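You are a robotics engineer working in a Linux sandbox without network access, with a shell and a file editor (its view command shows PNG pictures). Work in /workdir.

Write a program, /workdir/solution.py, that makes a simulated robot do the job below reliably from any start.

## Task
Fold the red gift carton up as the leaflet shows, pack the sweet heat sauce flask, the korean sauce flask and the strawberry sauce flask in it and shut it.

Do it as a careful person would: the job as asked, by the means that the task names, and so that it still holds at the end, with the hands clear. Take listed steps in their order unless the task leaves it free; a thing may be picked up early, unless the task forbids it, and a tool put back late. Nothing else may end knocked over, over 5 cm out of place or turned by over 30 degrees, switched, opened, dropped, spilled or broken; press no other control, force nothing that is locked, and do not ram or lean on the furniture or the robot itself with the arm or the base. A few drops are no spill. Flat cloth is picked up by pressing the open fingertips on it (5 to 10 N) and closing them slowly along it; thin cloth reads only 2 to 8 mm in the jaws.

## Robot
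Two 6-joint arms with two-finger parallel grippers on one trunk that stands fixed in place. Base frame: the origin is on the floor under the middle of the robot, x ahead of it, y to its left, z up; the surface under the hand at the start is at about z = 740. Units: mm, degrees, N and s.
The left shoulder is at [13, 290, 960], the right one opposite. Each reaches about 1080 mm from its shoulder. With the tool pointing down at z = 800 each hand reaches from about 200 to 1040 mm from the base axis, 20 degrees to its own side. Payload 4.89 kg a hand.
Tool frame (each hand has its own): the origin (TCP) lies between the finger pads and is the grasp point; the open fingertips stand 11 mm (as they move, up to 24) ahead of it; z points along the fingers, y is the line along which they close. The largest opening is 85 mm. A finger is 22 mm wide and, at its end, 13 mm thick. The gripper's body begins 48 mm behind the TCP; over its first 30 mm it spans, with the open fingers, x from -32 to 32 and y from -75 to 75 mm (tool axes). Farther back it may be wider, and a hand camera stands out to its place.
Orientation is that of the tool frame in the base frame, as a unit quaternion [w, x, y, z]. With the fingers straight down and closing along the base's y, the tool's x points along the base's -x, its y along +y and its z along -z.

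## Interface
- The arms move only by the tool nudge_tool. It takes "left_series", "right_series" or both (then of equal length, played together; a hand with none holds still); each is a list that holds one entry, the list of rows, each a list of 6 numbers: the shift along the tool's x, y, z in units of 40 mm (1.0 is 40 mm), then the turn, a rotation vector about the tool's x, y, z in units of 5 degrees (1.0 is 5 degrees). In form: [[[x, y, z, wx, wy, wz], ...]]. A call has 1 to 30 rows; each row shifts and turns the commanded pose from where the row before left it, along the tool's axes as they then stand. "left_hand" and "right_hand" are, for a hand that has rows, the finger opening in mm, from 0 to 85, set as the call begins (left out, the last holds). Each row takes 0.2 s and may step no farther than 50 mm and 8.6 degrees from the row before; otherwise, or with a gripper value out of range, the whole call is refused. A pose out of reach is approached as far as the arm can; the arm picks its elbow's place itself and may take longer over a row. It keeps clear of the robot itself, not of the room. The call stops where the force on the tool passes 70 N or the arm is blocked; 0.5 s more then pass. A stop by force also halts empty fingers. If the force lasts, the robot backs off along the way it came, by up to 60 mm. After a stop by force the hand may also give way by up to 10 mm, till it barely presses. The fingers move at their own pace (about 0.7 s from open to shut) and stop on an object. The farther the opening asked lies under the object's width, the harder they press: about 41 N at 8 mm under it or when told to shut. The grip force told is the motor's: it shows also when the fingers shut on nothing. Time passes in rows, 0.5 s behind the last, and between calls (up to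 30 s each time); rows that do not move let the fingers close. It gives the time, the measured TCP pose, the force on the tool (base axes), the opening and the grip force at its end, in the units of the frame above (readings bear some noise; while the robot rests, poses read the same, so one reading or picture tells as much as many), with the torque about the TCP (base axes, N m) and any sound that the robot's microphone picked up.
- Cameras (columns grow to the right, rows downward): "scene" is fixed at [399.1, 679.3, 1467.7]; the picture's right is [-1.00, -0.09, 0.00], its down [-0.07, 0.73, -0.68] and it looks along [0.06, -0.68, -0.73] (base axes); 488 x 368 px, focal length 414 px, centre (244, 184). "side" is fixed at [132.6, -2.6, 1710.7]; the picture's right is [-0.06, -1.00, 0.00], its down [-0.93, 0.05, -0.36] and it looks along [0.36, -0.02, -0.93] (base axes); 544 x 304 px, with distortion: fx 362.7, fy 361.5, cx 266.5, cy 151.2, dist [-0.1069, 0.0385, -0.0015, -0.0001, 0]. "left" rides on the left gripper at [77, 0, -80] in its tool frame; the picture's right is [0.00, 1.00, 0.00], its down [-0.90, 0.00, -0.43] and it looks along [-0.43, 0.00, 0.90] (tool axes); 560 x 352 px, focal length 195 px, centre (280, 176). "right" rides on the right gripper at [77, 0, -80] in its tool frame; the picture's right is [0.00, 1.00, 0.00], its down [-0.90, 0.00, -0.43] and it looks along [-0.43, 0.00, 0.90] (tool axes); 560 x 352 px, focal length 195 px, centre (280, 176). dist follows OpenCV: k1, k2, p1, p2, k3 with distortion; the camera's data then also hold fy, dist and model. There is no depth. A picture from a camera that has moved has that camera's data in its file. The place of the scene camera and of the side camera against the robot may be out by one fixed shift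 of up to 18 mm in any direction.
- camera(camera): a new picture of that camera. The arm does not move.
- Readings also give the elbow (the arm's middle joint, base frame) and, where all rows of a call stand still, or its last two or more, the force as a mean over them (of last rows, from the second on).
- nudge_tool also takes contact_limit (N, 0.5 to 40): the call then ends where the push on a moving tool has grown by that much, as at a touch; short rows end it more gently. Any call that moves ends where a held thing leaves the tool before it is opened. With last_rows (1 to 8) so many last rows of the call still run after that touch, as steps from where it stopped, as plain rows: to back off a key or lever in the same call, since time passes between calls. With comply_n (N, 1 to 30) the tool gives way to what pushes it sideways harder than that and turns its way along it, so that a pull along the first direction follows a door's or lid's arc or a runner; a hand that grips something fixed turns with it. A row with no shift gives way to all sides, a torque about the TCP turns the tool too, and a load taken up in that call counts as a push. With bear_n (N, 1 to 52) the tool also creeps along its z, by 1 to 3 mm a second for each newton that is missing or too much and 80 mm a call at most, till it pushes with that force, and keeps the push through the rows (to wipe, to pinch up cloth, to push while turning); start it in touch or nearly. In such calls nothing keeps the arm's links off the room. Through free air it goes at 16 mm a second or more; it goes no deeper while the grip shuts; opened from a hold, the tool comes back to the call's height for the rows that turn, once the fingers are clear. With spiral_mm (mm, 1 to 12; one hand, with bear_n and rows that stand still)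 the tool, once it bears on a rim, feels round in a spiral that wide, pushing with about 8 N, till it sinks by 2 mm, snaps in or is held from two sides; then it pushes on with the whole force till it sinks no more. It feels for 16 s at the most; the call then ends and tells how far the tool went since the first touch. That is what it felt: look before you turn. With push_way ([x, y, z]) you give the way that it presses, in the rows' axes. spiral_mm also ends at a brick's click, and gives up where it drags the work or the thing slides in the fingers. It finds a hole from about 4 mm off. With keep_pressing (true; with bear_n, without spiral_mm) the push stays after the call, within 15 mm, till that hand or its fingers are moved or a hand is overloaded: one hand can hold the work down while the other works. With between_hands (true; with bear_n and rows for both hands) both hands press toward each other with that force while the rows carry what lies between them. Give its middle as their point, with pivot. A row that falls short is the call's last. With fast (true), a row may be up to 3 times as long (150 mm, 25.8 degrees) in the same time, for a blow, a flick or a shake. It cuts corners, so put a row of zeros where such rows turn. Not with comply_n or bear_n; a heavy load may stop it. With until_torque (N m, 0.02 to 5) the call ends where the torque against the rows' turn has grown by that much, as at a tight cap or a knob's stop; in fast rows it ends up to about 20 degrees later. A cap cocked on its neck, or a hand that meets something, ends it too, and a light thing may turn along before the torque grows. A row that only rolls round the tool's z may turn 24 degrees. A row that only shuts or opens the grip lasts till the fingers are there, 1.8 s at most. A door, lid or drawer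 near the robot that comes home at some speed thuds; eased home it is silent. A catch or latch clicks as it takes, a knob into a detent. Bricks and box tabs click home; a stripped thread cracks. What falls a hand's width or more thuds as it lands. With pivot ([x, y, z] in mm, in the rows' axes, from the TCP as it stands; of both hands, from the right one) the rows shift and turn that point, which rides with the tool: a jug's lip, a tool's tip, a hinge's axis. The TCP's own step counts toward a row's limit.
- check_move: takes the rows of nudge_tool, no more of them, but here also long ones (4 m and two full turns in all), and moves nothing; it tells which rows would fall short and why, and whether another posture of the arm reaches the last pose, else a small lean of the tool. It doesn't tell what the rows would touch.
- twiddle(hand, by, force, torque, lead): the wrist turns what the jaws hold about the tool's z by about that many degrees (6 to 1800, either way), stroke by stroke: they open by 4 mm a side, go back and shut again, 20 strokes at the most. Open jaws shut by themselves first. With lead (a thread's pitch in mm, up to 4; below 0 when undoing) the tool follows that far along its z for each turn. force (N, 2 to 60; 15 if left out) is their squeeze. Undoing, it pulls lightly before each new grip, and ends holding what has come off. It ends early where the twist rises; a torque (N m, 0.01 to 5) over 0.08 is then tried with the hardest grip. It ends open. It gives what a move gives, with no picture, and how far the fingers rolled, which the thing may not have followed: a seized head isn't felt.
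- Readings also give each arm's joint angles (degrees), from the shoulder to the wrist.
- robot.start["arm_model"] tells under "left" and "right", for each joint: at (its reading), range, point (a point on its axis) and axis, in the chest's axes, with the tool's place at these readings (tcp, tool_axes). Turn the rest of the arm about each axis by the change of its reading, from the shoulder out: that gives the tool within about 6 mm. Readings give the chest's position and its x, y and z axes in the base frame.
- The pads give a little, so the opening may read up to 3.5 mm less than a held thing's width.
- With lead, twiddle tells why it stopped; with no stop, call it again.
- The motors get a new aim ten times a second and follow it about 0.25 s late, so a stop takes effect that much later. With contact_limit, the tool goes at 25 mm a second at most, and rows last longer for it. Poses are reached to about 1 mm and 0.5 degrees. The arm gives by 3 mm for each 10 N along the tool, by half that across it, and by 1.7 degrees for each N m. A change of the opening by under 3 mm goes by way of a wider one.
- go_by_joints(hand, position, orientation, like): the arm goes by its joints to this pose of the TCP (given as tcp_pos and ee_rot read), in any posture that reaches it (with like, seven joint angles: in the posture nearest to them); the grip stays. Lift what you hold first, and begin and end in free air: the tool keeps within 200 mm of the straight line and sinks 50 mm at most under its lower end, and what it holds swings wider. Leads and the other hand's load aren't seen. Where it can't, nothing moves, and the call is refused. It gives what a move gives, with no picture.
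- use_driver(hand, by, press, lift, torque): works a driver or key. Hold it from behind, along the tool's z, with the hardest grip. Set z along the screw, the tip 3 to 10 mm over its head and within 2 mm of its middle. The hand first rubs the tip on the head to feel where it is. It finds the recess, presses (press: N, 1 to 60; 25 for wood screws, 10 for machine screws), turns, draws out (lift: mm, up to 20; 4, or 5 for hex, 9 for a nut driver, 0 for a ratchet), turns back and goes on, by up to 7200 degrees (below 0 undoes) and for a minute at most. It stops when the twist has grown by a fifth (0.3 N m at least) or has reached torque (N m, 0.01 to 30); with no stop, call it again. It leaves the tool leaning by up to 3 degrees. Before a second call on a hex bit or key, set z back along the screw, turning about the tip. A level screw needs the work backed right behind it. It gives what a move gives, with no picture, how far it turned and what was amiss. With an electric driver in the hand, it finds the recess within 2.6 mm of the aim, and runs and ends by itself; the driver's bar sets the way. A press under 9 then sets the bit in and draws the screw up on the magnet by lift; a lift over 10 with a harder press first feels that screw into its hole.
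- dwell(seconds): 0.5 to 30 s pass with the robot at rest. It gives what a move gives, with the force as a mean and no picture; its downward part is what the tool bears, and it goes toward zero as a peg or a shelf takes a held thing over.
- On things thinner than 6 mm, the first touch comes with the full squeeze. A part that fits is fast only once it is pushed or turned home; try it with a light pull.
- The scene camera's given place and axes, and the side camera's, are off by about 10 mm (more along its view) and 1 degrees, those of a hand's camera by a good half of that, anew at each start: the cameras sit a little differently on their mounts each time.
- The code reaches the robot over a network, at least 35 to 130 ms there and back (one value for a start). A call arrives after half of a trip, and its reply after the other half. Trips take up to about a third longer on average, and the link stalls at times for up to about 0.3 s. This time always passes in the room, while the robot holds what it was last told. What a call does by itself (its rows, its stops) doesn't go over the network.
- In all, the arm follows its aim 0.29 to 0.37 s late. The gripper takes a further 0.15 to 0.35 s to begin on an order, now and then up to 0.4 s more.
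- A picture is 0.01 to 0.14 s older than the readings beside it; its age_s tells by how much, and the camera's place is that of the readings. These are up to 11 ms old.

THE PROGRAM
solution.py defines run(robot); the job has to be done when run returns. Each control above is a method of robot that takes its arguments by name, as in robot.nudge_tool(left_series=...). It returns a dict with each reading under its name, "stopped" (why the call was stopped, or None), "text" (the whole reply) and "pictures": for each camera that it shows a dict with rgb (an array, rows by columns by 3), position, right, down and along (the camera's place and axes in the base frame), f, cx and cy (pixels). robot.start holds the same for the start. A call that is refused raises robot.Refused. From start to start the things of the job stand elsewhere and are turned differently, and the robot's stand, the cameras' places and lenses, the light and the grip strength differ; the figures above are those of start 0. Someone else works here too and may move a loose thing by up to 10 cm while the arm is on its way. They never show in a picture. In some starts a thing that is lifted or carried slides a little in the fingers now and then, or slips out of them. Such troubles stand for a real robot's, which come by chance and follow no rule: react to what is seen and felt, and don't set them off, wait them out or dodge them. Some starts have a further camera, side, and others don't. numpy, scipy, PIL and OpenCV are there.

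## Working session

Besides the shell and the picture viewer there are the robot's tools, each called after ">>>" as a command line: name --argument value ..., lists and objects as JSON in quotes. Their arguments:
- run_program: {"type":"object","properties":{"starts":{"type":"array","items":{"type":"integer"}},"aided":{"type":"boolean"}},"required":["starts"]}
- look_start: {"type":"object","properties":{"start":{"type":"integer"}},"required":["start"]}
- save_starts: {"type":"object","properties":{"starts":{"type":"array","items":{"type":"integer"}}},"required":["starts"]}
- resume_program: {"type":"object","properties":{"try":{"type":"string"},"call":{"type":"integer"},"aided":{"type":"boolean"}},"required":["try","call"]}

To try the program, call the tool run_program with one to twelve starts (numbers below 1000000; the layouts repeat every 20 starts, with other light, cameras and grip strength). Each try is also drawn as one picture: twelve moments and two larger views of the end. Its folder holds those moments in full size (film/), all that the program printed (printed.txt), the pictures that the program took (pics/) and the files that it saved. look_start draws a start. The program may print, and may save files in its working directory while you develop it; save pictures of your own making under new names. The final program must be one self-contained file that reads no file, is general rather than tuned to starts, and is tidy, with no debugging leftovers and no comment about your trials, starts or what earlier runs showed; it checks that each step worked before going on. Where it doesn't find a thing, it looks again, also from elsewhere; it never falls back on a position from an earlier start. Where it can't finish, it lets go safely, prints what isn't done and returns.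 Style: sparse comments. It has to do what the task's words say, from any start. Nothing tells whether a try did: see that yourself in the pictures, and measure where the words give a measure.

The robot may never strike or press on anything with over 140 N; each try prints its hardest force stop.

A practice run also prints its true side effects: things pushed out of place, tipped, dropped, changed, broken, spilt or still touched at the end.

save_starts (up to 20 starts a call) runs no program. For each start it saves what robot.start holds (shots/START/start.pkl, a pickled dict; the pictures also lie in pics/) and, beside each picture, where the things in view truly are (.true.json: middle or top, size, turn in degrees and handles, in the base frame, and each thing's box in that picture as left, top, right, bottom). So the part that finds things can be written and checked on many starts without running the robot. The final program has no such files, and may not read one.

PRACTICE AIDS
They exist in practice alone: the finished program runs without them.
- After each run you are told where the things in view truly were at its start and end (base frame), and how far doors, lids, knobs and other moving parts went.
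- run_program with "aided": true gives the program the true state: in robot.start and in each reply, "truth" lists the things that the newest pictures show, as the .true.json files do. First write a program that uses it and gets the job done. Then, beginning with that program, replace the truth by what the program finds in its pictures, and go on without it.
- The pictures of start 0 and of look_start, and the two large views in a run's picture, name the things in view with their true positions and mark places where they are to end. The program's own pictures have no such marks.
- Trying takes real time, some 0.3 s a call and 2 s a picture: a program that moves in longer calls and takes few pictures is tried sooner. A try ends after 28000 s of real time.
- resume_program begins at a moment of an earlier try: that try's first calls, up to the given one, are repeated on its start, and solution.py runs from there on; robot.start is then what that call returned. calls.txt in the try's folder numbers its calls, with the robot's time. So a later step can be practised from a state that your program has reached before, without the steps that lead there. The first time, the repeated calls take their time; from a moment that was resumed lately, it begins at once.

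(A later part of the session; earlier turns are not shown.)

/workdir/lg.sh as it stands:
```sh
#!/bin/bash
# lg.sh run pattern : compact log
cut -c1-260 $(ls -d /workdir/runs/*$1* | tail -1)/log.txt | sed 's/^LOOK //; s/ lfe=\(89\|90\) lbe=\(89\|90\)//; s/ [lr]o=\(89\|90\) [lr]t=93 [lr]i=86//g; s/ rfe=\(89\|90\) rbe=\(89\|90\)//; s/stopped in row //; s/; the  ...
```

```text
truly, parts that move: red gift carton lid turns from 90 (shut) to 0 (open) degrees: -0 at the start, -86.5 to 91.6 on the way, 91.5 at the end; red gift carton left lid wing turns from 90 (shut) to 0 (open) degrees: 0 at the start, 0 to 165.1 on the way, 93.8 at the end; red gift carton back wall turns from 90 (shut) to 0 (open) degrees: -0 at the start, -0.1 to 166.5 on the way, 91.1 at the end; red gift carton left back ear turns from 90 (shut) to 0 (open) degrees: 0 at the start, -78.7 to 146.6 on the way, 90 at the end; red gift carton tuck flap turns from 90 (shut) to 0 (open) degrees: -0 at the start, -16.1 to 114.2 on the way, 88 at the end; red gift carton right lid wing turns from 90 (shut) to 0 (open) degrees: 0 at the start, 0 to 166 on the way, 94.2 at the end; red gift carton right back ear turns from 90 (shut) to 0 (open) degrees: 0 at the start, -78.7 to 146.1 on the way, 89.5 at the end; red gift carton left outer wall turns from 90 (shut) to 0 (open) degrees: 0 at the start, -0.2 to 90.4 on the way, 89.6 at the end
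The carton is folded, packed and shut.

start 403: the program ran to its end; ended at 629 s after 366 calls; force stops 0; side effects: none; picture: runs/055_start403/film.png
truly, at the start (base frame, mm): red gift carton middle [487.0, 181.0, 741.0], turned -56.0 degrees; sweet heat sauce flask middle [422.0, -279.0, 752.0], turned -51.0 degrees; red gift carton inside top [490.0, 183.0, 743.0], turned -56.0 degrees; korean sauce flask middle [488.0, -230.0, 752.0], turned -58.0 degrees; strawberry sauce flask middle [554.0, -181.0, 752.0], turned -52.0 degrees; red gift carton back wall middle [559.0, 229.0, 741.0], turned to -0.0 degrees (shut 90.0, open 0.0); red gift carton lid middle [630.0, 276.0, 741.0], turned to -0.0 degrees (shut 90.0, open 0.0); red gift carton right back ear middle [615.0, 142.0, 741.0], turned to 0.0 degrees (shut 90.0, open 0.0); red gift carton right lid wing middle [684.0, 194.0, 741.0], turned to 0.0 degrees (shut 90.0, open 0.0); red gift carton left back ear middle [501.0, 313.0, 741.0], turned to 0.0 degrees (shut 90.0, open 0.0); red gift carton left lid wing middle [575.0, 357.0, 741.0], turned to 0.0 degrees (shut 90.0, open 0.0); gift carton leaflet middle [775.0, -157.0, 873.0], turned -91.0 degrees; red gift carton right outer wall middle [552.0, 81.0, 741.0], turned to 0.0 degrees (shut 90.0, open 0.0); red gift carton tuck flap middle [698.0, 321.0, 741.0], turned to -0.0 degrees (shut 90.0, open 0.0); red gift carton left outer wall middle [421.0, 280.0, 741.0], turned to 0.0 degrees (shut 90.0, open 0.0); red gift carton right wall top middle [574.0, 49.0, 741.0], turned to -0.0 degrees (shut 90.0, open 0.0)
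truly, at the end (base frame, mm): red gift carton middle [534.0, 233.0, 741.0], turned -85.0 degrees; sweet heat sauce flask middle [531.0, 227.0, 751.0], turned -87.0 degrees; red gift carton inside top [538.0, 233.0, 743.0], turned -85.0 degrees; korean sauce flask middle [527.0, 231.0, 768.0], turned -86.0 degrees; strawberry sauce flask middle [530.0, 230.0, 785.0], turned -85.0 degrees; red gift carton right wall top middle [541.0, 153.0, 812.0], turned to 92.5 degrees (shut 90.0, open 0.0); red gift carton right lid wing middle [637.0, 144.0, 845.0], turned to 0.0 degrees (shut 90.0, open 0.0); red gift carton right front ear middle [509.0, 150.0, 778.0], turned to 89.4 degrees (shut 90.0, open 0.0); red gift carton right inner wall middle [541.0, 157.0, 778.0], turned to 86.9 degrees (shut 90.0, open 0.0); red gift carton right outer wall middle [541.0, 150.0, 777.0], turned to 89.6 degrees (shut 90.0, open 0.0); red gift carton lid middle [629.0, 241.0, 846.0], turned to -41.9 degrees (shut 90.0, open 0.0); red gift carton tuck flap middle [688.0, 247.0, 901.0], turned to 2.1 degrees (shut 90.0, open 0.0); red gift carton right back ear middle [573.0, 156.0, 778.0], turned to 89.4 degrees (shut 90.0, open 0.0); red gift carton front wall middle [479.0, 228.0, 776.0], turned to 84.3 degrees (shut 90.0, open 0.0); red gift carton left lid wing middle [620.0, 339.0, 845.0], turned to -0.0 degrees (shut 90.0, open 0.0); red gift carton left wall top middle [527.0, 313.0, 812.0], turned to 92.6 degrees (shut 90.0, open 0.0)
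truly, parts that move: red gift carton back wall turns from 90 (shut) to 0 (open) degrees: -0 at the start, -0 to 166 on the way, 84.2 at the end; red gift carton lid turns from 90 (shut) to 0 (open) degrees: -0 at the start, -86 to 5.9 on the way, -41.9 at the end; red gift carton right back ear turns from 90 (shut) to 0 (open) degrees: 0 at the start, -78.8 to 144.5 on the way, 89.4 at the end; red gift carton right lid wing turns from 90 (shut) to 0 (open) degrees: 0 at the start, 0 to 0 on the way, 0 at the end; red gift carton left back ear turns from 90 (shut) to 0 (open) degrees: 0 at the start, -78.8 to 146.5 on the way, 89.4 at the end; red gift carton left lid wing turns from 90 (shut) to 0 (open) degrees: 0 at the start, 0 to 0 on the way, -0 at the end; red gift carton right outer wall turns from 90 (shut) to 0 (open) degrees: 0 at the start, -6.9 to 91.9 on the way, 89.6 at the end; red gift carton tuck flap turns from 90 (shut) to 0 (open) degrees: -0 at the start, -16.6 to 61.3 on the way, 2.1 at the end
Stopped: a hand cannot hold the carton down. Not done: fold the wings, fold the tuck flap, shut the lid.

start 404: the program ran to its end; ended at 720 s after 440 calls; force stops 0; side effects: none; picture: runs/055_start404/film.png
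truly, at the start (base frame, mm): red gift carton middle [505.0, 191.0, 741.0], turned -86.0 degrees; sweet heat sauce flask middle [334.0, -119.0, 752.0], turned -178.0 degrees; red gift carton inside top [509.0, 192.0, 743.0], turned -86.0 degrees; korean sauce flask middle [332.0, -201.0, 752.0], turned 175.0 degrees; strawberry sauce flask middle [331.0, -283.0, 752.0], turned -179.0 degrees; gift carton leaflet middle [692.0, -199.0, 873.0], turned -81.0 degrees; red gift carton left back ear middle [583.0, 300.0, 741.0], turned to 0.0 degrees (shut 90.0, open 0.0); red gift carton left lid wing middle [669.0, 301.0, 741.0], turned to 0.0 degrees (shut 90.0, open 0.0); red gift carton back wall middle [592.0, 198.0, 741.0], turned to -0.0 degrees (shut 90.0, open 0.0); red gift carton lid middle [677.0, 204.0, 741.0], turned to -0.0 degrees (shut 90.0, open 0.0); red gift carton left outer wall middle [497.0, 310.0, 741.0], turned to 0.0 degrees (shut 90.0, open 0.0); red gift carton left wall top middle [494.0, 349.0, 741.0], turned to -0.0 degrees (shut 90.0, open 0.0); red gift carton tuck flap middle [758.0, 209.0, 741.0], turned to -0.0 degrees (shut 90.0, open 0.0); red gift carton left inner wall middle [491.0, 387.0, 741.0], turned to -0.0 degrees (shut 90.0, open 0.0); red gift carton right back ear middle [598.0, 95.0, 741.0], turned to 0.0 degrees (shut 90.0, open 0.0); red gift carton right lid wing middle [683.0, 106.0, 741.0], turned to 0.0 degrees (shut 90.0, open 0.0)
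truly, at the end (base frame, mm): red gift carton middle [532.0, 238.0, 741.0], turned -87.0 degrees; sweet heat sauce flask middle [531.0, 235.0, 751.0], turned -88.0 degrees; red gift carton inside top [536.0, 239.0, 743.0], turned -87.0 degrees; korean sauce flask middle [528.0, 236.0, 768.0], turned -87.0 degrees; strawberry sauce flask middle [530.0, 235.0, 785.0], turned -86.0 degrees; red gift carton left wall top middle [528.0, 319.0, 812.0], turned to 91.1 degrees (shut 90.0, open 0.0); red gift carton right wall top middle [537.0, 158.0, 812.0], turned to 92.3 degrees (shut 90.0, open 0.0); red gift carton left outer wall middle [528.0, 322.0, 777.0], turned to 89.6 degrees (shut 90.0, open 0.0); red gift carton left lid wing middle [531.0, 309.0, 784.0], turned to 93.9 degrees (shut 90.0, open 0.0); red gift carton right outer wall middle [537.0, 155.0, 777.0], turned to 89.6 degrees (shut 90.0, open 0.0); red gift carton right lid wing middle [538.0, 168.0, 784.0], turned to 93.5 degrees (shut 90.0, open 0.0); red gift carton left front ear middle [496.0, 317.0, 778.0], turned to 89.4 degrees (shut 90.0, open 0.0); red gift carton left inner wall middle [528.0, 315.0, 778.0], turned to 88.4 degrees (shut 90.0, open 0.0); red gift carton right front ear middle [504.0, 157.0, 778.0], turned to 89.4 degrees (shut 90.0, open 0.0); red gift carton right inner wall middle [536.0, 162.0, 778.0], turned to 87.1 degrees (shut 90.0, open 0.0); red gift carton left back ear middle [556.0, 320.0, 775.0], turned to 89.5 degrees (shut 90.0, open 0.0)
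truly, parts that move: red gift carton left back ear turns from 90 (shut) to 0 (open) degrees: 0 at the start, -78.8 to 147.1 on the way, 89.5 at the end; red gift carton left lid wing turns from 90 (shut) to 0 (open) degrees: 0 at the start, 0 to 165.5 on the way, 93.9 at the end; red gift carton back wall turns from 90 (shut) to 0 (open) degrees: -0 at the start, -0 to 166.2 on the way, 84.3 at the end; red gift carton lid turns from 90 (shut) to 0 (open) degrees: -0 at the start, -87.1 to 91.6 on the way, 91.5 at the end; red gift carton left outer wall turns from 90 (shut) to 0 (open) degrees: 0 at the start, -1.8 to 90.4 on the way, 89.6 at the end; red gift carton left wall top turns from 90 (shut) to 0 (open) degrees: -0 at the start, -0 to 93.7 on the way, 91.1 at the end; red gift carton tuck flap turns from 90 (shut) to 0 (open) degrees: -0 at the start, -16.8 to 114.2 on the way, 88 at the end; red gift carton left inner wall turns from 90 (shut) to 0 (open) degrees: -0 at the start, -0.1 to 136 on the way, 88.4 at the end
The carton is folded, packed and shut.

start 405: the program ran to its end; ended at 694 s after 441 calls; force stops 0; side effects: none; picture: runs/055_start405/film.png
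truly, at the start (base frame, mm): red gift carton middle [364.0, 150.0, 741.0], turned -72.0 degrees; sweet heat sauce flask middle [462.0, -314.0, 752.0], turned 17.0 degrees; red gift carton inside top [368.0, 151.0, 743.0], turned -72.0 degrees; korean sauce flask middle [442.0, -234.0, 752.0], turned 10.0 degrees; strawberry sauce flask middle [422.0, -155.0, 752.0], turned 16.0 degrees; red gift carton lid middle [528.0, 203.0, 741.0], turned to -0.0 degrees (shut 90.0, open 0.0); red gift carton back wall middle [447.0, 177.0, 741.0], turned to -0.0 degrees (shut 90.0, open 0.0); red gift carton tuck flap middle [606.0, 229.0, 741.0], turned to -0.0 degrees (shut 90.0, open 0.0); red gift carton right lid wing middle [558.0, 110.0, 741.0], turned to 0.0 degrees (shut 90.0, open 0.0); red gift carton left lid wing middle [497.0, 296.0, 741.0], turned to 0.0 degrees (shut 90.0, open 0.0); red gift carton right back ear middle [477.0, 79.0, 741.0], turned to 0.0 degrees (shut 90.0, open 0.0); red gift carton left back ear middle [414.0, 274.0, 741.0], turned to 0.0 degrees (shut 90.0, open 0.0); red gift carton right outer wall middle [401.0, 37.0, 741.0], turned to 0.0 degrees (shut 90.0, open 0.0); red gift carton left outer wall middle [327.0, 263.0, 741.0], turned to 0.0 degrees (shut 90.0, open 0.0); gift carton leaflet middle [760.0, -134.0, 873.0], turned -84.0 degrees; red gift carton right wall top middle [413.0, 0.0, 741.0], turned to -0.0 degrees (shut 90.0, open 0.0)
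truly, at the end (base frame, mm): red gift carton middle [529.0, 240.0, 741.0], turned -91.0 degrees; sweet heat sauce flask middle [527.0, 239.0, 751.0], turned 89.0 degrees; red gift carton inside top [533.0, 240.0, 743.0], turned -91.0 degrees; korean sauce flask middle [523.0, 238.0, 768.0], turned 90.0 degrees; strawberry sauce flask middle [526.0, 238.0, 785.0], turned 90.0 degrees; red gift carton right wall top middle [527.0, 160.0, 812.0], turned to 90.5 degrees (shut 90.0, open 0.0); red gift carton left wall top middle [531.0, 320.0, 813.0], turned to 89.6 degrees (shut 90.0, open 0.0); red gift carton right outer wall middle [527.0, 157.0, 777.0], turned to 89.6 degrees (shut 90.0, open 0.0); red gift carton right lid wing middle [529.0, 170.0, 784.0], turned to 95.0 degrees (shut 90.0, open 0.0); red gift carton right front ear middle [495.0, 161.0, 777.0], turned to 89.4 degrees (shut 90.0, open 0.0); red gift carton left outer wall middle [531.0, 324.0, 777.0], turned to 89.6 degrees (shut 90.0, open 0.0); red gift carton right inner wall middle [527.0, 164.0, 778.0], turned to 88.9 degrees (shut 90.0, open 0.0); red gift carton left lid wing middle [533.0, 310.0, 784.0], turned to 93.9 degrees (shut 90.0, open 0.0); red gift carton left front ear middle [499.0, 321.0, 777.0], turned to 89.4 degrees (shut 90.0, open 0.0); red gift carton left inner wall middle [530.0, 317.0, 778.0], turned to 89.8 degrees (shut 90.0, open 0.0); red gift carton right back ear middle [555.0, 159.0, 775.0], turned to 89.5 degrees (shut 90.0, open 0.0)
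truly, parts that move: red gift carton lid turns from 90 (shut) to 0 (open) degrees: -0 at the start, -91.3 to 91.6 on the way, 91.5 at the end; red gift carton back wall turns from 90 (shut) to 0 (open) degrees: -0 at the start, -0 to 166.1 on the way, 83.7 at the end; red gift carton tuck flap turns from 90 (shut) to 0 (open) degrees: -0 at the start, -16.4 to 113.1 on the way, 88 at the end; red gift carton right lid wing turns from 90 (shut) to 0 (open) degrees: 0 at the start, 0 to 167.7 on the way, 95 at the end; red gift carton left lid wing turns from 90 (shut) to 0 (open) degrees: 0 at the start, 0 to 165.6 on the way, 93.9 at the end; red gift carton right back ear turns from 90 (shut) to 0 (open) degrees: 0 at the start, -78.8 to 151.5 on the way, 89.5 at the end; red gift carton left back ear turns from 90 (shut) to 0 (open) degrees: 0 at the start, -78.8 to 147 on the way, 89.9 at the end; red gift carton right outer wall turns from 90 (shut) to 0 (open) degrees: 0 at the start, -7.7 to 93.7 on the way, 89.6 at the end
The carton is folded, packed and shut.

start 406: the program ran to its end; ended at 723 s after 443 calls; force stops 0; side effects: none; picture: runs/055_start406/film.png
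truly, at the start (base frame, mm): red gift carton middle [379.0, 310.0, 741.0], turned -115.0 degrees; sweet heat sauce flask middle [416.0, -50.0, 752.0], turned -82.0 degrees; red gift carton inside top [382.0, 309.0, 743.0], turned -115.0 degrees; korean sauce flask middle [497.0, -43.0, 752.0], turned -89.0 degrees; strawberry sauce flask middle [579.0, -37.0, 752.0], turned -83.0 degrees; red gift carton left back ear middle [499.0, 368.0, 741.0], turned to 0.0 degrees (shut 90.0, open 0.0); red gift carton left outer wall middle [429.0, 418.0, 741.0], turned to 0.0 degrees (shut 90.0, open 0.0); red gift carton left wall top middle [445.0, 454.0, 741.0], turned to -0.0 degrees (shut 90.0, open 0.0); red gift carton left inner wall middle [461.0, 488.0, 741.0], turned to -0.0 degrees (shut 90.0, open 0.0); red gift carton left lid wing middle [576.0, 327.0, 741.0], turned to 0.0 degrees (shut 90.0, open 0.0); red gift carton back wall middle [458.0, 274.0, 741.0], turned to -0.0 degrees (shut 90.0, open 0.0); gift carton leaflet middle [764.0, -52.0, 873.0], turned -85.0 degrees; red gift carton left front ear middle [344.0, 439.0, 741.0], turned to -0.0 degrees (shut 90.0, open 0.0); cream flask tray middle [497.0, -41.0, 747.0], turned -85.0 degrees; red gift carton lid middle [535.0, 238.0, 741.0], turned to -0.0 degrees (shut 90.0, open 0.0); red gift carton front wall middle [300.0, 347.0, 741.0], turned to -0.0 degrees (shut 90.0, open 0.0)
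truly, at the end (base frame, mm): red gift carton middle [527.0, 238.0, 741.0], turned -88.0 degrees; sweet heat sauce flask middle [523.0, 233.0, 751.0], turned -91.0 degrees; red gift carton inside top [531.0, 238.0, 743.0], turned -88.0 degrees; korean sauce flask middle [521.0, 232.0, 768.0], turned -89.0 degrees; strawberry sauce flask middle [526.0, 232.0, 785.0], turned -89.0 degrees; red gift carton left wall top middle [525.0, 318.0, 812.0], turned to 90.5 degrees (shut 90.0, open 0.0); red gift carton right wall top middle [529.0, 158.0, 812.0], turned to 92.0 degrees (shut 90.0, open 0.0); red gift carton left outer wall middle [525.0, 321.0, 777.0], turned to 89.6 degrees (shut 90.0, open 0.0); red gift carton left lid wing middle [527.0, 308.0, 784.0], turned to 94.1 degrees (shut 90.0, open 0.0); red gift carton right outer wall middle [529.0, 154.0, 777.0], turned to 89.6 degrees (shut 90.0, open 0.0); red gift carton right lid wing middle [531.0, 167.0, 784.0], turned to 93.0 degrees (shut 90.0, open 0.0); red gift carton left inner wall middle [525.0, 314.0, 778.0], turned to 88.9 degrees (shut 90.0, open 0.0); red gift carton left front ear middle [493.0, 317.0, 777.0], turned to 89.4 degrees (shut 90.0, open 0.0); red gift carton right front ear middle [498.0, 157.0, 777.0], turned to 89.4 degrees (shut 90.0, open 0.0); red gift carton right inner wall middle [529.0, 162.0, 778.0], turned to 87.4 degrees (shut 90.0, open 0.0); red gift carton left back ear middle [553.0, 319.0, 775.0], turned to 89.5 degrees (shut 90.0, open 0.0)
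truly, parts that move: red gift carton left back ear turns from 90 (shut) to 0 (open) degrees: 0 at the start, -78.8 to 149.1 on the way, 89.5 at the end; red gift carton left outer wall turns from 90 (shut) to 0 (open) degrees: 0 at the start, -0.2 to 90.4 on the way, 89.6 at the end; red gift carton left wall top turns from 90 (shut) to 0 (open) degrees: -0 at the start, -0 to 93.4 on the way, 90.5 at the end; red gift carton left inner wall turns from 90 (shut) to 0 (open) degrees: -0 at the start, -0.1 to 134.9 on the way, 88.9 at the end; red gift carton left lid wing turns from 90 (shut) to 0 (open) degrees: 0 at the start, 0 to 165.8 on the way, 94.1 at the end; red gift carton back wall turns from 90 (shut) to 0 (open) degrees: -0 at the start, -0 to 166.1 on the way, 84.5 at the end; red gift carton left front ear turns from 90 (shut) to 0 (open) degrees: -0 at the start, -78.7 to 146.4 on the way, 89.4 at the end; red gift carton lid turns from 90 (shut) to 0 (open) degrees: -0 at the start, -86.9 to 91.6 on the way, 91.5 at the end
The carton is folded, packed and shut.

start 407: the program ran to its end; ended at 737 s after 456 calls; force stops 0; side effects: none; picture: runs/055_start407/film.png
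truly, at the start (base frame, mm): red gift carton middle [403.0, 247.0, 741.0], turned -81.0 degrees; sweet heat sauce flask middle [509.0, -207.0, 752.0], turned 54.0 degrees; red gift carton inside top [407.0, 248.0, 743.0], turned -81.0 degrees; korean sauce flask middle [445.0, -155.0, 752.0], turned 47.0 degrees; strawberry sauce flask middle [381.0, -103.0, 752.0], turned 53.0 degrees; gift carton leaflet middle [716.0, -97.0, 873.0], turned -89.0 degrees; cream flask tray middle [443.0, -157.0, 747.0], turned 51.0 degrees; red gift carton lid middle [573.0, 274.0, 741.0], turned to -0.0 degrees (shut 90.0, open 0.0); red gift carton back wall middle [489.0, 260.0, 741.0], turned to -0.0 degrees (shut 90.0, open 0.0); red gift carton left lid wing middle [557.0, 370.0, 741.0], turned to 0.0 degrees (shut 90.0, open 0.0); red gift carton left back ear middle [471.0, 362.0, 741.0], turned to 0.0 degrees (shut 90.0, open 0.0); red gift carton tuck flap middle [654.0, 286.0, 741.0], turned to -0.0 degrees (shut 90.0, open 0.0); red gift carton right lid wing middle [587.0, 176.0, 741.0], turned to 0.0 degrees (shut 90.0, open 0.0); red gift carton right back ear middle [503.0, 159.0, 741.0], turned to 0.0 degrees (shut 90.0, open 0.0); red gift carton left outer wall middle [384.0, 365.0, 741.0], turned to 0.0 degrees (shut 90.0, open 0.0); red gift carton right inner wall middle [433.0, 54.0, 741.0], turned to -0.0 degrees (shut 90.0, open 0.0)
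truly, at the end (base frame, mm): red gift carton middle [531.0, 236.0, 741.0], turned -88.0 degrees; sweet heat sauce flask middle [528.0, 232.0, 751.0], turned 92.0 degrees; red gift carton inside top [535.0, 236.0, 743.0], turned -88.0 degrees; korean sauce flask middle [525.0, 233.0, 768.0], turned 92.0 degrees; strawberry sauce flask middle [530.0, 232.0, 785.0], turned 92.0 degrees; red gift carton right wall top middle [534.0, 156.0, 812.0], turned to 91.1 degrees (shut 90.0, open 0.0); red gift carton left wall top middle [528.0, 316.0, 813.0], turned to 89.6 degrees (shut 90.0, open 0.0); red gift carton right outer wall middle [534.0, 152.0, 777.0], turned to 89.6 degrees (shut 90.0, open 0.0); red gift carton right lid wing middle [536.0, 166.0, 784.0], turned to 94.5 degrees (shut 90.0, open 0.0); red gift carton left outer wall middle [528.0, 319.0, 777.0], turned to 89.6 degrees (shut 90.0, open 0.0); red gift carton left lid wing middle [531.0, 306.0, 784.0], turned to 94.3 degrees (shut 90.0, open 0.0); red gift carton right front ear middle [502.0, 154.0, 778.0], turned to 89.4 degrees (shut 90.0, open 0.0); red gift carton right inner wall middle [534.0, 159.0, 778.0], turned to 88.3 degrees (shut 90.0, open 0.0); red gift carton left front ear middle [496.0, 315.0, 778.0], turned to 89.4 degrees (shut 90.0, open 0.0); red gift carton left inner wall middle [528.0, 312.0, 778.0], turned to 89.8 degrees (shut 90.0, open 0.0); red gift carton right back ear middle [562.0, 157.0, 775.0], turned to 89.5 degrees (shut 90.0, open 0.0)
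truly, parts that move: red gift carton lid turns from 90 (shut) to 0 (open) degrees: -0 at the start, -86.8 to 91.6 on the way, 91.5 at the end; red gift carton back wall turns from 90 (shut) to 0 (open) degrees: -0 at the start, -0 to 166.1 on the way, 91.1 at the end; red gift carton left lid wing turns from 90 (shut) to 0 (open) degrees: 0 at the start, 0 to 166.3 on the way, 94.3 at the end; red gift carton left back ear turns from 90 (shut) to 0 (open) degrees: 0 at the start, -78.8 to 147.8 on the way, 90 at the end; red gift carton tuck flap turns from 90 (shut) to 0 (open) degrees: -0 at the start, -17 to 113.2 on the way, 88 at the end; red gift carton right lid wing turns from 90 (shut) to 0 (open) degrees: 0 at the start, 0 to 166.4 on the way, 94.5 at the end; red gift carton right back ear turns from 90 (shut) to 0 (open) degrees: 0 at the start, -78.8 to 145.5 on the way, 89.5 at the end; red gift carton left outer wall turns from 90 (shut) to 0 (open) degrees: 0 at the start, -0.2 to 90.4 on the way, 89.6 at the end
The carton is folded, packed and shut.

start 408: the program ran to its end; ended at 698 s after 427 calls; force stops 0; side effects: none; picture: runs/055_start408/film.png
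truly, at the start (base frame, mm): red gift carton middle [375.0, 238.0, 741.0], turned -86.0 degrees; sweet heat sauce flask middle [503.0, -167.0, 752.0], turned 75.0 degrees; red gift carton inside top [379.0, 238.0, 743.0], turned -86.0 degrees; korean sauce flask middle [425.0, -142.0, 752.0], turned 68.0 degrees; strawberry sauce flask middle [347.0, -116.0, 752.0], turned 74.0 degrees; red gift carton left lid wing middle [539.0, 349.0, 741.0], turned to 0.0 degrees (shut 90.0, open 0.0); red gift carton tuck flap middle [628.0, 258.0, 741.0], turned to -0.0 degrees (shut 90.0, open 0.0); red gift carton lid middle [547.0, 251.0, 741.0], turned to -0.0 degrees (shut 90.0, open 0.0); red gift carton left back ear middle [452.0, 347.0, 741.0], turned to 0.0 degrees (shut 90.0, open 0.0); red gift carton back wall middle [462.0, 245.0, 741.0], turned to -0.0 degrees (shut 90.0, open 0.0); cream flask tray middle [424.0, -144.0, 747.0], turned 72.0 degrees; red gift carton right lid wing middle [554.0, 154.0, 741.0], turned to 0.0 degrees (shut 90.0, open 0.0); gift carton leaflet middle [779.0, -61.0, 873.0], turned -89.0 degrees; red gift carton right back ear middle [468.0, 142.0, 741.0], turned to 0.0 degrees (shut 90.0, open 0.0); red gift carton left outer wall middle [366.0, 357.0, 741.0], turned to 0.0 degrees (shut 90.0, open 0.0); red gift carton left wall top middle [363.0, 395.0, 741.0], turned to -0.0 degrees (shut 90.0, open 0.0)
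truly, at the end (base frame, mm): red gift carton middle [528.0, 236.0, 741.0], turned -88.0 degrees; sweet heat sauce flask middle [524.0, 235.0, 751.0], turned 91.0 degrees; red gift carton inside top [532.0, 236.0, 743.0], turned -88.0 degrees; korean sauce flask middle [523.0, 235.0, 768.0], turned 90.0 degrees; strawberry sauce flask middle [526.0, 234.0, 785.0], turned 91.0 degrees; red gift carton right wall top middle [531.0, 156.0, 812.0], turned to 92.1 degrees (shut 90.0, open 0.0); red gift carton left wall top middle [526.0, 316.0, 812.0], turned to 90.4 degrees (shut 90.0, open 0.0); red gift carton right outer wall middle [531.0, 153.0, 777.0], turned to 89.6 degrees (shut 90.0, open 0.0); red gift carton right lid wing middle [533.0, 166.0, 784.0], turned to 93.6 degrees (shut 90.0, open 0.0); red gift carton left outer wall middle [526.0, 320.0, 777.0], turned to 89.6 degrees (shut 90.0, open 0.0); red gift carton left lid wing middle [529.0, 306.0, 784.0], turned to 94.3 degrees (shut 90.0, open 0.0); red gift carton right front ear middle [499.0, 155.0, 777.0], turned to 89.4 degrees (shut 90.0, open 0.0); red gift carton right inner wall middle [530.0, 160.0, 778.0], turned to 87.3 degrees (shut 90.0, open 0.0); red gift carton left inner wall middle [526.0, 312.0, 778.0], turned to 89.0 degrees (shut 90.0, open 0.0); red gift carton left front ear middle [495.0, 315.0, 777.0], turned to 89.4 degrees (shut 90.0, open 0.0); red gift carton left back ear middle [554.0, 317.0, 775.0], turned to 89.5 degrees (shut 90.0, open 0.0)
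truly, parts that move: red gift carton left lid wing turns from 90 (shut) to 0 (open) degrees: 0 at the start, 0 to 166.3 on the way, 94.3 at the end; red gift carton tuck flap turns from 90 (shut) to 0 (open) degrees: -0 at the start, -16.5 to 115.2 on the way, 88 at the end; red gift carton lid turns from 90 (shut) to 0 (open) degrees: -0 at the start, -86.6 to 91.6 on the way, 91.5 at the end; red gift carton left back ear turns from 90 (shut) to 0 (open) degrees: 0 at the start, -78.8 to 147.9 on the way, 89.5 at the end; red gift carton back wall turns from 90 (shut) to 0 (open) degrees: -0 at the start, -0 to 166 on the way, 84.2 at the end; red gift carton right lid wing turns from 90 (shut) to 0 (open) degrees: 0 at the start, 0 to 165 on the way, 93.6 at the end; red gift carton right back ear turns from 90 (shut) to 0 (open) degrees: 0 at the start, -78.8 to 146.6 on the way, 89.5 at the end; red gift carton left outer wall turns from 90 (shut) to 0 (open) degrees: 0 at the start, -0.2 to 90.4 on the way, 89.6 at the end
The carton is folded, packed and shut.

start 409: the program ran to its end; ended at 735 s after 429 calls; force stops 0; side effects: none; picture: runs/055_start409/film.png
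truly, at the start (base frame, mm): red gift carton middle [538.0, 138.0, 741.0], turned -97.0 degrees; sweet heat sauce flask middle [468.0, -344.0, 752.0], turned -28.0 degrees; red gift carton inside top [542.0, 137.0, 743.0], turned -97.0 degrees; korean sauce flask middle [510.0, -274.0, 752.0], turned -35.0 degrees; strawberry sauce flask middle [553.0, -204.0, 752.0], turned -29.0 degrees; red gift carton left outer wall middle [552.0, 256.0, 741.0], turned to 0.0 degrees (shut 90.0, open 0.0); red gift carton left front ear middle [465.0, 250.0, 741.0], turned to -0.0 degrees (shut 90.0, open 0.0); red gift carton front wall middle [452.0, 148.0, 741.0], turned to -0.0 degrees (shut 90.0, open 0.0); red gift carton left wall top middle [557.0, 295.0, 741.0], turned to -0.0 degrees (shut 90.0, open 0.0); red gift carton left back ear middle [635.0, 230.0, 741.0], turned to 0.0 degrees (shut 90.0, open 0.0); red gift carton back wall middle [624.0, 127.0, 741.0], turned to -0.0 degrees (shut 90.0, open 0.0); red gift carton left inner wall middle [561.0, 332.0, 741.0], turned to -0.0 degrees (shut 90.0, open 0.0); red gift carton right front ear middle [441.0, 46.0, 741.0], turned to -0.0 degrees (shut 90.0, open 0.0); red gift carton right outer wall middle [524.0, 20.0, 741.0], turned to 0.0 degrees (shut 90.0, open 0.0); red gift carton right back ear middle [611.0, 26.0, 741.0], turned to 0.0 degrees (shut 90.0, open 0.0); red gift carton left lid wing middle [720.0, 215.0, 741.0], turned to 0.0 degrees (shut 90.0, open 0.0)
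truly, at the end (base frame, mm): red gift carton middle [533.0, 233.0, 741.0], turned -88.0 degrees; sweet heat sauce flask middle [528.0, 229.0, 751.0], turned 94.0 degrees; red gift carton inside top [537.0, 233.0, 743.0], turned -88.0 degrees; korean sauce flask middle [526.0, 231.0, 768.0], turned 93.0 degrees; strawberry sauce flask middle [532.0, 230.0, 785.0], turned 93.0 degrees; red gift carton right wall top middle [536.0, 153.0, 812.0], turned to 91.5 degrees (shut 90.0, open 0.0); red gift carton left wall top middle [530.0, 313.0, 813.0], turned to 89.8 degrees (shut 90.0, open 0.0); red gift carton right lid wing middle [538.0, 162.0, 784.0], turned to 92.4 degrees (shut 90.0, open 0.0); red gift carton right outer wall middle [536.0, 149.0, 777.0], turned to 89.6 degrees (shut 90.0, open 0.0); red gift carton left outer wall middle [530.0, 316.0, 777.0], turned to 89.6 degrees (shut 90.0, open 0.0); red gift carton left lid wing middle [533.0, 303.0, 784.0], turned to 93.5 degrees (shut 90.0, open 0.0); red gift carton right front ear middle [503.0, 152.0, 778.0], turned to 89.4 degrees (shut 90.0, open 0.0); red gift carton right inner wall middle [536.0, 157.0, 778.0], turned to 87.9 degrees (shut 90.0, open 0.0); red gift carton left front ear middle [498.0, 312.0, 778.0], turned to 89.4 degrees (shut 90.0, open 0.0); red gift carton left inner wall middle [530.0, 309.0, 778.0], turned to 89.7 degrees (shut 90.0, open 0.0); red gift carton right back ear middle [564.0, 154.0, 775.0], turned to 89.5 degrees (shut 90.0, open 0.0)
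truly, parts that move: red gift carton left outer wall turns from 90 (shut) to 0 (open) degrees: 0 at the start, -0.2 to 90.4 on the way, 89.6 at the end; red gift carton left front ear turns from 90 (shut) to 0 (open) degrees: -0 at the start, -78.8 to 148.7 on the way, 89.4 at the end; red gift carton front wall turns from 90 (shut) to 0 (open) degrees: -0 at the start, -0 to 165.8 on the way, 84.1 at the end; red gift carton left wall top turns from 90 (shut) to 0 (open) degrees: -0 at the start, -0 to 94.5 on the way, 89.8 at the end; red gift carton left back ear turns from 90 (shut) to 0 (open) degrees: 0 at the start, -78.8 to 149.4 on the way, 89.8 at the end; red gift carton back wall turns from 90 (shut) to 0 (open) degrees: -0 at the start, -0 to 166 on the way, 84 at the end; red gift carton left inner wall turns from 90 (shut) to 0 (open) degrees: -0 at the start, -0.1 to 135.3 on the way, 89.7 at the end; red gift carton right front ear turns from 90 (shut) to 0 (open) degrees: -0 at the start, -78.8 to 148.3 on the way, 89.4 at the end
The carton is folded, packed and shut.

start 410: the program ran to its end; ended at 588 s after 352 calls; force stops 0; side effects: none; picture: runs/055_start410/film.png
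truly, at the start (base frame, mm): red gift carton middle [353.0, 234.0, 741.0], turned -86.0 degrees; sweet heat sauce flask middle [360.0, -201.0, 752.0], turned -129.0 degrees; red gift carton inside top [357.0, 234.0, 743.0], turned -86.0 degrees; korean sauce flask middle [421.0, -256.0, 752.0], turned -136.0 degrees; strawberry sauce flask middle [482.0, -311.0, 752.0], turned -130.0 degrees; gift carton leaflet middle [712.0, -159.0, 873.0], turned -92.0 degrees; red gift carton tuck flap middle [607.0, 251.0, 741.0], turned to -0.0 degrees (shut 90.0, open 0.0); red gift carton lid middle [526.0, 245.0, 741.0], turned to -0.0 degrees (shut 90.0, open 0.0); red gift carton right lid wing middle [531.0, 147.0, 741.0], turned to 0.0 degrees (shut 90.0, open 0.0); red gift carton left lid wing middle [518.0, 343.0, 741.0], turned to 0.0 degrees (shut 90.0, open 0.0); red gift carton back wall middle [440.0, 240.0, 741.0], turned to -0.0 degrees (shut 90.0, open 0.0); cream flask tray middle [423.0, -254.0, 747.0], turned -132.0 degrees; red gift carton right back ear middle [446.0, 137.0, 741.0], turned to 0.0 degrees (shut 90.0, open 0.0); red gift carton left back ear middle [432.0, 342.0, 741.0], turned to 0.0 degrees (shut 90.0, open 0.0); red gift carton right outer wall middle [361.0, 115.0, 741.0], turned to 0.0 degrees (shut 90.0, open 0.0); red gift carton left outer wall middle [346.0, 353.0, 741.0], turned to 0.0 degrees (shut 90.0, open 0.0)
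truly, at the end (base frame, mm): red gift carton middle [531.0, 237.0, 741.0], turned -88.0 degrees; sweet heat sauce flask middle [527.0, 231.0, 751.0], turned -92.0 degrees; red gift carton inside top [535.0, 237.0, 743.0], turned -88.0 degrees; korean sauce flask middle [525.0, 232.0, 768.0], turned -89.0 degrees; strawberry sauce flask middle [529.0, 232.0, 785.0], turned -88.0 degrees; red gift carton right wall top middle [533.0, 156.0, 812.0], turned to 92.1 degrees (shut 90.0, open 0.0); red gift carton right lid wing middle [629.0, 142.0, 845.0], turned to 0.0 degrees (shut 90.0, open 0.0); red gift carton right front ear middle [502.0, 156.0, 777.0], turned to 89.4 degrees (shut 90.0, open 0.0); red gift carton right inner wall middle [533.0, 160.0, 778.0], turned to 87.3 degrees (shut 90.0, open 0.0); red gift carton right outer wall middle [533.0, 153.0, 777.0], turned to 89.6 degrees (shut 90.0, open 0.0); red gift carton tuck flap middle [687.0, 242.0, 900.0], turned to 2.0 degrees (shut 90.0, open 0.0); red gift carton lid middle [627.0, 240.0, 845.0], turned to -42.8 degrees (shut 90.0, open 0.0); red gift carton right back ear middle [566.0, 158.0, 778.0], turned to 89.4 degrees (shut 90.0, open 0.0); red gift carton front wall middle [477.0, 235.0, 777.0], turned to 86.3 degrees (shut 90.0, open 0.0); red gift carton left lid wing middle [623.0, 338.0, 845.0], turned to 0.0 degrees (shut 90.0, open 0.0); red gift carton left wall top middle [528.0, 317.0, 812.0], turned to 92.5 degrees (shut 90.0, open 0.0)
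truly, parts that move: red gift carton tuck flap turns from 90 (shut) to 0 (open) degrees: -0 at the start, -16.5 to 63.7 on the way, 2 at the end; red gift carton lid turns from 90 (shut) to 0 (open) degrees: -0 at the start, -86.3 to 5.6 on the way, -42.8 at the end; red gift carton right lid wing turns from 90 (shut) to 0 (open) degrees: 0 at the start, 0 to 0.1 on the way, 0 at the end; red gift carton left lid wing turns from 90 (shut) to 0 (open) degrees: 0 at the start, 0 to 0.1 on the way, 0 at the end; red gift carton back wall turns from 90 (shut) to 0 (open) degrees: -0 at the start, -0 to 165.8 on the way, 84.2 at the end; red gift carton right back ear turns from 90 (shut) to 0 (open) degrees: 0 at the start, -78.8 to 149.2 on the way, 89.4 at the end; red gift carton left back ear turns from 90 (shut) to 0 (open) degrees: 0 at the start, -78.8 to 149.2 on the way, 89.4 at the end; red gift carton right outer wall turns from 90 (shut) to 0 (open) degrees: 0 at the start, -3.8 to 93.6 on the way, 89.6 at the end
Stopped: a hand cannot hold the carton down. Not done: fold the wings, fold the tuck flap, shut the lid.

start 411: the program ran to its end; ended at 786 s after 487 calls; force stops 0; side effects: none; picture: runs/055_start411/film.png
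truly, at the start (base frame, mm): red gift carton middle [671.0, 186.0, 741.0], turned 1.0 degrees; sweet heat sauce flask middle [697.0, -207.0, 752.0], turned 63.0 degrees; red gift carton inside top [671.0, 190.0, 743.0], turned 1.0 degrees; korean sauce flask middle [626.0, -166.0, 752.0], turned 56.0 degrees; strawberry sauce flask middle [555.0, -125.0, 752.0], turned 62.0 degrees; red gift carton lid middle [668.0, 358.0, 741.0], turned to -0.0 degrees (shut 90.0, open 0.0); red gift carton back wall middle [670.0, 273.0, 741.0], turned to -0.0 degrees (shut 90.0, open 0.0); red gift carton left lid wing middle [570.0, 355.0, 741.0], turned to 0.0 degrees (shut 90.0, open 0.0); red gift carton right lid wing middle [766.0, 359.0, 741.0], turned to 0.0 degrees (shut 90.0, open 0.0); red gift carton tuck flap middle [666.0, 440.0, 741.0], turned to -0.0 degrees (shut 90.0, open 0.0); red gift carton left back ear middle [567.0, 269.0, 741.0], turned to 0.0 degrees (shut 90.0, open 0.0); cream flask tray middle [624.0, -168.0, 747.0], turned 60.0 degrees; red gift carton right back ear middle [772.0, 273.0, 741.0], turned to 0.0 degrees (shut 90.0, open 0.0); red gift carton left outer wall middle [552.0, 183.0, 741.0], turned to 0.0 degrees (shut 90.0, open 0.0); red gift carton right outer wall middle [790.0, 188.0, 741.0], turned to 0.0 degrees (shut 90.0, open 0.0); red gift carton left wall top middle [513.0, 183.0, 741.0], turned to -0.0 degrees (shut 90.0, open 0.0)
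truly, at the end (base frame, mm): red gift carton middle [533.0, 237.0, 741.0], turned -90.0 degrees; sweet heat sauce flask middle [528.0, 232.0, 751.0], turned 93.0 degrees; red gift carton inside top [537.0, 237.0, 743.0], turned -90.0 degrees; korean sauce flask middle [526.0, 236.0, 768.0], turned 90.0 degrees; strawberry sauce flask middle [527.0, 236.0, 785.0], turned 90.0 degrees; red gift carton right wall top middle [534.0, 157.0, 812.0], turned to 91.6 degrees (shut 90.0, open 0.0); red gift carton left wall top middle [532.0, 318.0, 813.0], turned to 90.1 degrees (shut 90.0, open 0.0); red gift carton right outer wall middle [534.0, 154.0, 777.0], turned to 89.6 degrees (shut 90.0, open 0.0); red gift carton right lid wing middle [536.0, 167.0, 784.0], turned to 94.3 degrees (shut 90.0, open 0.0); red gift carton left outer wall middle [532.0, 321.0, 777.0], turned to 89.6 degrees (shut 90.0, open 0.0); red gift carton left lid wing middle [535.0, 308.0, 784.0], turned to 93.3 degrees (shut 90.0, open 0.0); red gift carton right front ear middle [502.0, 157.0, 777.0], turned to 89.4 degrees (shut 90.0, open 0.0); red gift carton right inner wall middle [534.0, 161.0, 778.0], turned to 87.8 degrees (shut 90.0, open 0.0); red gift carton left front ear middle [500.0, 317.0, 777.0], turned to 89.4 degrees (shut 90.0, open 0.0); red gift carton left inner wall middle [532.0, 314.0, 778.0], turned to 89.3 degrees (shut 90.0, open 0.0); red gift carton right back ear middle [562.0, 157.0, 775.0], turned to 89.5 degrees (shut 90.0, open 0.0)
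truly, parts that move: red gift carton lid turns from 90 (shut) to 0 (open) degrees: -0 at the start, -86 to 91.6 on the way, 91.5 at the end; red gift carton back wall turns from 90 (shut) to 0 (open) degrees: -0 at the start, -0.1 to 166 on the way, 84.1 at the end; red gift carton left lid wing turns from 90 (shut) to 0 (open) degrees: 0 at the start, 0 to 164.6 on the way, 93.3 at the end; red gift carton right lid wing turns from 90 (shut) to 0 (open) degrees: 0 at the start, 0 to 166.2 on the way, 94.3 at the end; red gift carton tuck flap turns from 90 (shut) to 0 (open) degrees: -0 at the start, -17 to 113.5 on the way, 88 at the end; red gift carton left back ear turns from 90 (shut) to 0 (open) degrees: 0 at the start, -78.8 to 148 on the way, 89.9 at the end; red gift carton right back ear turns from 90 (shut) to 0 (open) degrees: 0 at the start, -78.8 to 147.3 on the way, 89.5 at the end; red gift carton left outer wall turns from 90 (shut) to 0 (open) degrees: 0 at the start, -0.2 to 90.4 on the way, 89.6 at the end
The carton is folded, packed and shut.
```

```bash
cd /workdir; for s in 403 410; do echo == $s; ./lg.sh 055_start$s | tail -18; done; for s in 400 401 402 404 405 406 407 408 409 411; do echo == $s; ./lg.sh 055_start$s | grep -A6 -m1 'raise_lid' | cut -c1-150| tail -5; done
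```

```text
== 403
 stow:1146 play r [-1.5 -0.8 98.9] F [-0.2 0.2 -2.2] g 50.0
stow:1148 p84 t599 0.83 [533.8 233. -85.1] moved 8 err [-0. -0.2] -0.1 | fr=84 ba=85 li=-44
FLASK strawberry stow:1150 (array([528.1, 236. ]), 273) ([527.0, 233.0, 843.0], -87.0, 0)
 stow:1153 go r [1.6 -3.5 62.3] F [-0.2 -0.2 -1.1] g 50.0
 stow:1154 go r [1.2 -3.8 41.4] F [-0.7 0.3 -0.3] g 50.0
 stow:1155 go r [1.3 -2.2 109.1] F [1. 0.4 -0.3] g 57.3
 raise_lid:1193 approach l [-81.3 154.2 185.5] F [-0.4 0.3 1. ] g 70.1
 raise_lid:1193 approach r [79.9 -22.7 91.8] F [0.5 -0.8 0.3] g 0.0
raise_lid:1193 p86 t611 0.88 [535.2 234. -85.3] moved 2 err [-0.9 1.3] -0.3 | fr=84 ba=85 li=-43 fl=4
 raise_lid:1194 hold_down r [81.9 -23.8 79. ] F [-0.1 -0.4 -0.7] g 0.0
 raise_lid:1194 hold_down r [81.5 -23.1 76.4] F [1.6 -1.4 5.9] g 0.0
 raise_lid:1194 hold_down r [81.4 -23. 76.2] F [0.1 -2.8 11.1] g 0.0
 raise_lid:1194 hold_down r [81.4 -23. 76.1] F [1. -3.3 17. ] g 0.0
 raise_lid:1194 hold_down r [81.4 -23. 76.1] F [0.1 -0.7 16.9] g 0.0
 raise_lid:1194 hold_down r [81.4 -23. 76.1] F [0.1 -1.1 19. ] g 0.0
FAILED a hand cannot hold the carton down
 let_go:1340 play l [-116.5 151.7 304.8] F [0.3 0.1 -0.2] g 62.2 other [-0. -1.8 18.6]
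 let_go:1340 play r [81.5 -40.2 209.3] F [1. 0.2 0.4] g 61.8
== 410
 stow:1146 play r [-0.3 -0.7 99.4] F [0.4 0.3 -0.6] g 50.2
stow:1148 p88 t559 0.82 [532.1 235.4 -88.3] moved 5 err [1.6 1.1] -0.3 | fr=85 ba=81 li=-41
FLASK strawberry stow:1150 (array([527.9, 238.3]), 272) ([527.0, 236.0, 843.0], -89.0, 0)
 stow:1153 go r [1.9 -2.2 62.3] F [-1.2 -0.9 -0.7] g 50.2
 stow:1154 go r [3.2 -3.5 41.9] F [0.6 0.1 0.3] g 50.2
 stow:1155 go r [3. -2.5 110.2] F [-0.4 -0.7 0.3] g 57.1
 raise_lid:1193 approach l [-85.2 159.6 184.7] F [-0.2 0.5 0.5] g 70.3
 raise_lid:1193 approach r [79.1 -22.4 90.1] F [0.5 0.4 0.1] g 0.0
raise_lid:1193 p90 t570 0.90 [531.8 237.3 -88.2] moved 2 err [-0.3 0.8] -0.2 | fr=86 ba=84 li=-42
 raise_lid:1194 hold_down r [81.4 -22.3 78.1] F [1. 1.4 0.9] g 0.0
 raise_lid:1194 hold_down r [82.1 -22.1 76.6] F [1.1 -0.8 5.2] g 0.0
 raise_lid:1194 hold_down r [81.5 -21.9 76.3] F [2.1 -4.5 13.8] g 0.0
 raise_lid:1194 hold_down r [81.8 -21.9 76.4] F [0.4 -1.3 15.1] g 0.0
 raise_lid:1194 hold_down r [81.8 -21.9 76.4] F [0.7 -1.2 16.9] g 0.0
 raise_lid:1194 hold_down r [81.3 -21.8 76.3] F [2. -0.8 18.9] g 0.0
FAILED a hand cannot hold the carton down
 let_go:1340 play l [-114.7 160. 303.4] F [-0.2 -0.1 0.4] g 62.4 other [0.6 -0. 18.5]
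 let_go:1340 play r [82.2 -38.9 208.8] F [1. -0.4 -0.1] g 63.0
== 400
raise_lid:1193 p86 t545 0.86 [531.1 237.2 -89.4] moved 1 err [-0.2 0.1] -0.4 | fr=86 ba=83 li=-42 fl=3
 raise_lid:1194 hold_down r [82.3 -18.7 78.2] F [0.1 0.1 -0.1] g 0.2
 raise_lid:1194 hold_down r [81. -18.9 76.1] F [4.1 0.2 8.3] g 0.2
 raise_lid:1194 hold_down r [81. -18.9 76. ] F [3.2 -2.2 15.9] g 0.2
 raise_lid:1194 hold_down r [81. -18.8 75.9] F [2. -3.1 17.9] g 0.2
== 401
raise_lid:1193 p90 t605 0.90 [534.2 233.8 -88.7] moved 1 err [0.2 1.2] 0.3 | fr=85 ba=83 li=-42
 raise_lid:1194 hold_down r [83.1 -22.3 79.1] F [0.4 -0. 0.9] g 0.0
 raise_lid:1194 hold_down r [82.5 -22. 76.4] F [1. -1.1 4.1] g 0.0
 raise_lid:1194 hold_down r [82.1 -21.9 76.1] F [1. -2.7 13.2] g 0.0
 raise_lid:1194 hold_down r [81.7 -21.9 75.9] F [2.8 -2.8 17.3] g 0.0
== 402
raise_lid:1193 p86 t573 0.88 [532. 234.2 -86.8] moved 1 err [-1.1 1.1] 0.2 | fr=87 ba=84 li=-43
 raise_lid:1194 hold_down r [79.4 -22.8 79.4] F [-0.2 -0.6 -0.2] g 0.3
 raise_lid:1194 hold_down r [79.7 -22.4 76.4] F [0.1 -3.1 6.8] g 0.3
 raise_lid:1194 hold_down r [79.4 -22.3 76.3] F [0.7 -4.9 13.6] g 0.3
 raise_lid:1194 hold_down r [79.3 -22.3 76.2] F [0.4 -3.6 16.9] g 0.3
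== 404
raise_lid:1193 p90 t576 0.89 [532.2 237.2 -87.8] moved 1 err [-0.2 1.2] 0.2 | fr=84 ba=84 li=-40
 raise_lid:1194 hold_down r [81.9 -23.3 78.6] F [0. 0.6 -0.3] g 0.0
 raise_lid:1194 hold_down r [81.5 -22.2 76.1] F [2. -2.5 7. ] g 0.0
 raise_lid:1194 hold_down r [81.5 -22.3 76. ] F [0.7 -2.9 13.2] g 0.0
 raise_lid:1194 hold_down r [80.9 -22.2 75.9] F [2.1 -2.6 15.2] g 0.0
== 405
raise_lid:1193 p90 t545 0.83 [531.2 238.5 -89.1] moved 3 err [-1.5 0.2] -0.1 | fr=86 ba=83 li=-46
 raise_lid:1194 hold_down r [84.4 -21.4 79.4] F [0.6 0.7 0. ] g 0.0
 raise_lid:1194 hold_down r [83.6 -20.3 76.5] F [1.3 -0.7 5.2] g 0.0
 raise_lid:1194 hold_down r [83. -20.2 76.1] F [1.9 -1.9 13.1] g 0.0
 raise_lid:1194 hold_down r [82.6 -20.1 76. ] F [3.2 -2.7 17.2] g 0.0
== 406
raise_lid:1193 p94 t571 0.87 [529.2 235. -87.2] moved 4 err [-0.9 1.3] -0.2 | fr=86 ba=84 li=-43
 raise_lid:1194 hold_down r [84.3 -22.8 78.5] F [0.4 -0.8 0.1] g 0.1
 raise_lid:1194 hold_down r [83.3 -22.3 76.1] F [-0.3 -2.2 5.3] g 0.1
 raise_lid:1194 hold_down r [82.8 -22.1 75.9] F [1.4 -4.2 14.4] g 0.1
 raise_lid:1194 hold_down r [82.7 -22.1 75.9] F [1.4 -1.9 16.6] g 0.1
== 407
raise_lid:1193 p96 t592 0.89 [532.4 235.6 -88.4] moved 1 err [0.5 2.4] -0.4 | fr=85 ba=85 li=-43
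 raise_lid:1194 hold_down r [80.7 -22.5 79.4] F [0.2 0.4 0.1] g 0.0
 raise_lid:1194 hold_down r [80.2 -22. 76.5] F [-0.2 -1.8 5.2] g 0.0
 raise_lid:1194 hold_down r [79.8 -21.9 76.3] F [0.8 -3.5 13.6] g 0.0
 raise_lid:1194 hold_down r [79.9 -21.9 76.3] F [0.5 -2.4 17. ] g 0.0
== 408
raise_lid:1193 p90 t554 0.88 [529.6 235.8 -87.3] moved 2 err [-0.8 0.7] -0.3 | fr=86 ba=83 li=-42 fl=4
 raise_lid:1194 hold_down r [82.4 -22.8 79.5] F [0.2 0.6 0.9] g 0.1
 raise_lid:1194 hold_down r [82.5 -22.2 76.5] F [1. -2.2 5.6] g 0.1
 raise_lid:1194 hold_down r [82.4 -22.2 76.3] F [0.9 -3.4 12.9] g 0.1
 raise_lid:1194 hold_down r [82.3 -22.2 76.4] F [0.8 -2.1 16.5] g 0.1
== 409
raise_lid:1193 p86 t585 0.96 [531.6 235.3 -89. ] moved 5 err [-1.3 0.6] 0.0 | fr=83 ba=84 li=-43
 raise_lid:1194 hold_down r [83.3 -21. 79.5] F [-0.4 -0.1 -0.7] g 0.0
 raise_lid:1194 hold_down r [82.7 -19.1 76.5] F [1.2 -1.4 5.1] g 0.0
 raise_lid:1194 hold_down r [82.5 -19.1 76.3] F [1.7 -4. 13.2] g 0.0
 raise_lid:1194 hold_down r [82.5 -19. 76.2] F [0.6 -3.2 16.9] g 0.0
== 411
raise_lid:1193 p106 t638 0.81 [531.7 236. -88.9] moved 4 err [-1. -0.3] 0.1 | fr=86 ba=83 li=-41
 raise_lid:1194 hold_down r [83.1 -25.3 80. ] F [0.4 1. 0. ] g 0.0
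 raise_lid:1194 hold_down r [83. -25.5 76.3] F [1.2 -0.9 5. ] g 0.0
 raise_lid:1194 hold_down r [82.6 -25.6 76.1] F [0.9 -2.4 13.8] g 0.0
 raise_lid:1194 hold_down r [82.5 -25.5 76. ] F [1.4 -3.3 17.6] g 0.0
```

```bash
cd /workdir; for s in 400 401 402 404 405 406 407 408 409 411; do echo -n "$s: "; grep CLOSE runs/055_start$s/log.txt | awk '{printf "%s:%.0f/%.0f ", $2,$4,$6}'; echo; done
```

```text
400: 6:103/68 10:117/73 13:125/80 17:126/101 21:133/113 23:141/111 25:149/110 31:162/98 
401: 6:103/67 10:117/71 13:126/82 17:128/98 21:133/115 23:141/115 25:146/114 31:163/98 
402: 6:103/65 10:118/73 13:125/83 17:128/99 21:133/113 23:140/114 25:145/113 31:164/98 
404: 6:104/65 10:118/68 13:126/83 17:129/99 21:134/111 23:141/114 25:147/112 31:164/97 
405: 6:104/66 10:117/71 13:125/84 17:130/97 21:133/112 23:140/113 25:146/113 31:162/98 
406: 6:104/66 10:118/71 13:125/84 17:129/99 21:132/117 23:138/115 25:144/114 31:163/98 
407: 6:104/66 10:117/71 13:126/83 17:128/99 21:135/113 23:140/113 25:147/111 31:162/98 
408: 6:104/65 10:117/72 13:126/83 17:128/100 21:133/114 23:140/115 25:146/114 31:162/98 
409: 6:104/66 10:118/70 13:126/83 17:129/97 21:135/113 23:141/114 25:147/112 31:164/97 
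411: 6:103/68 10:118/70 13:126/82 17:130/97 21:134/112 23:141/114 25:147/110 31:164/97 
```

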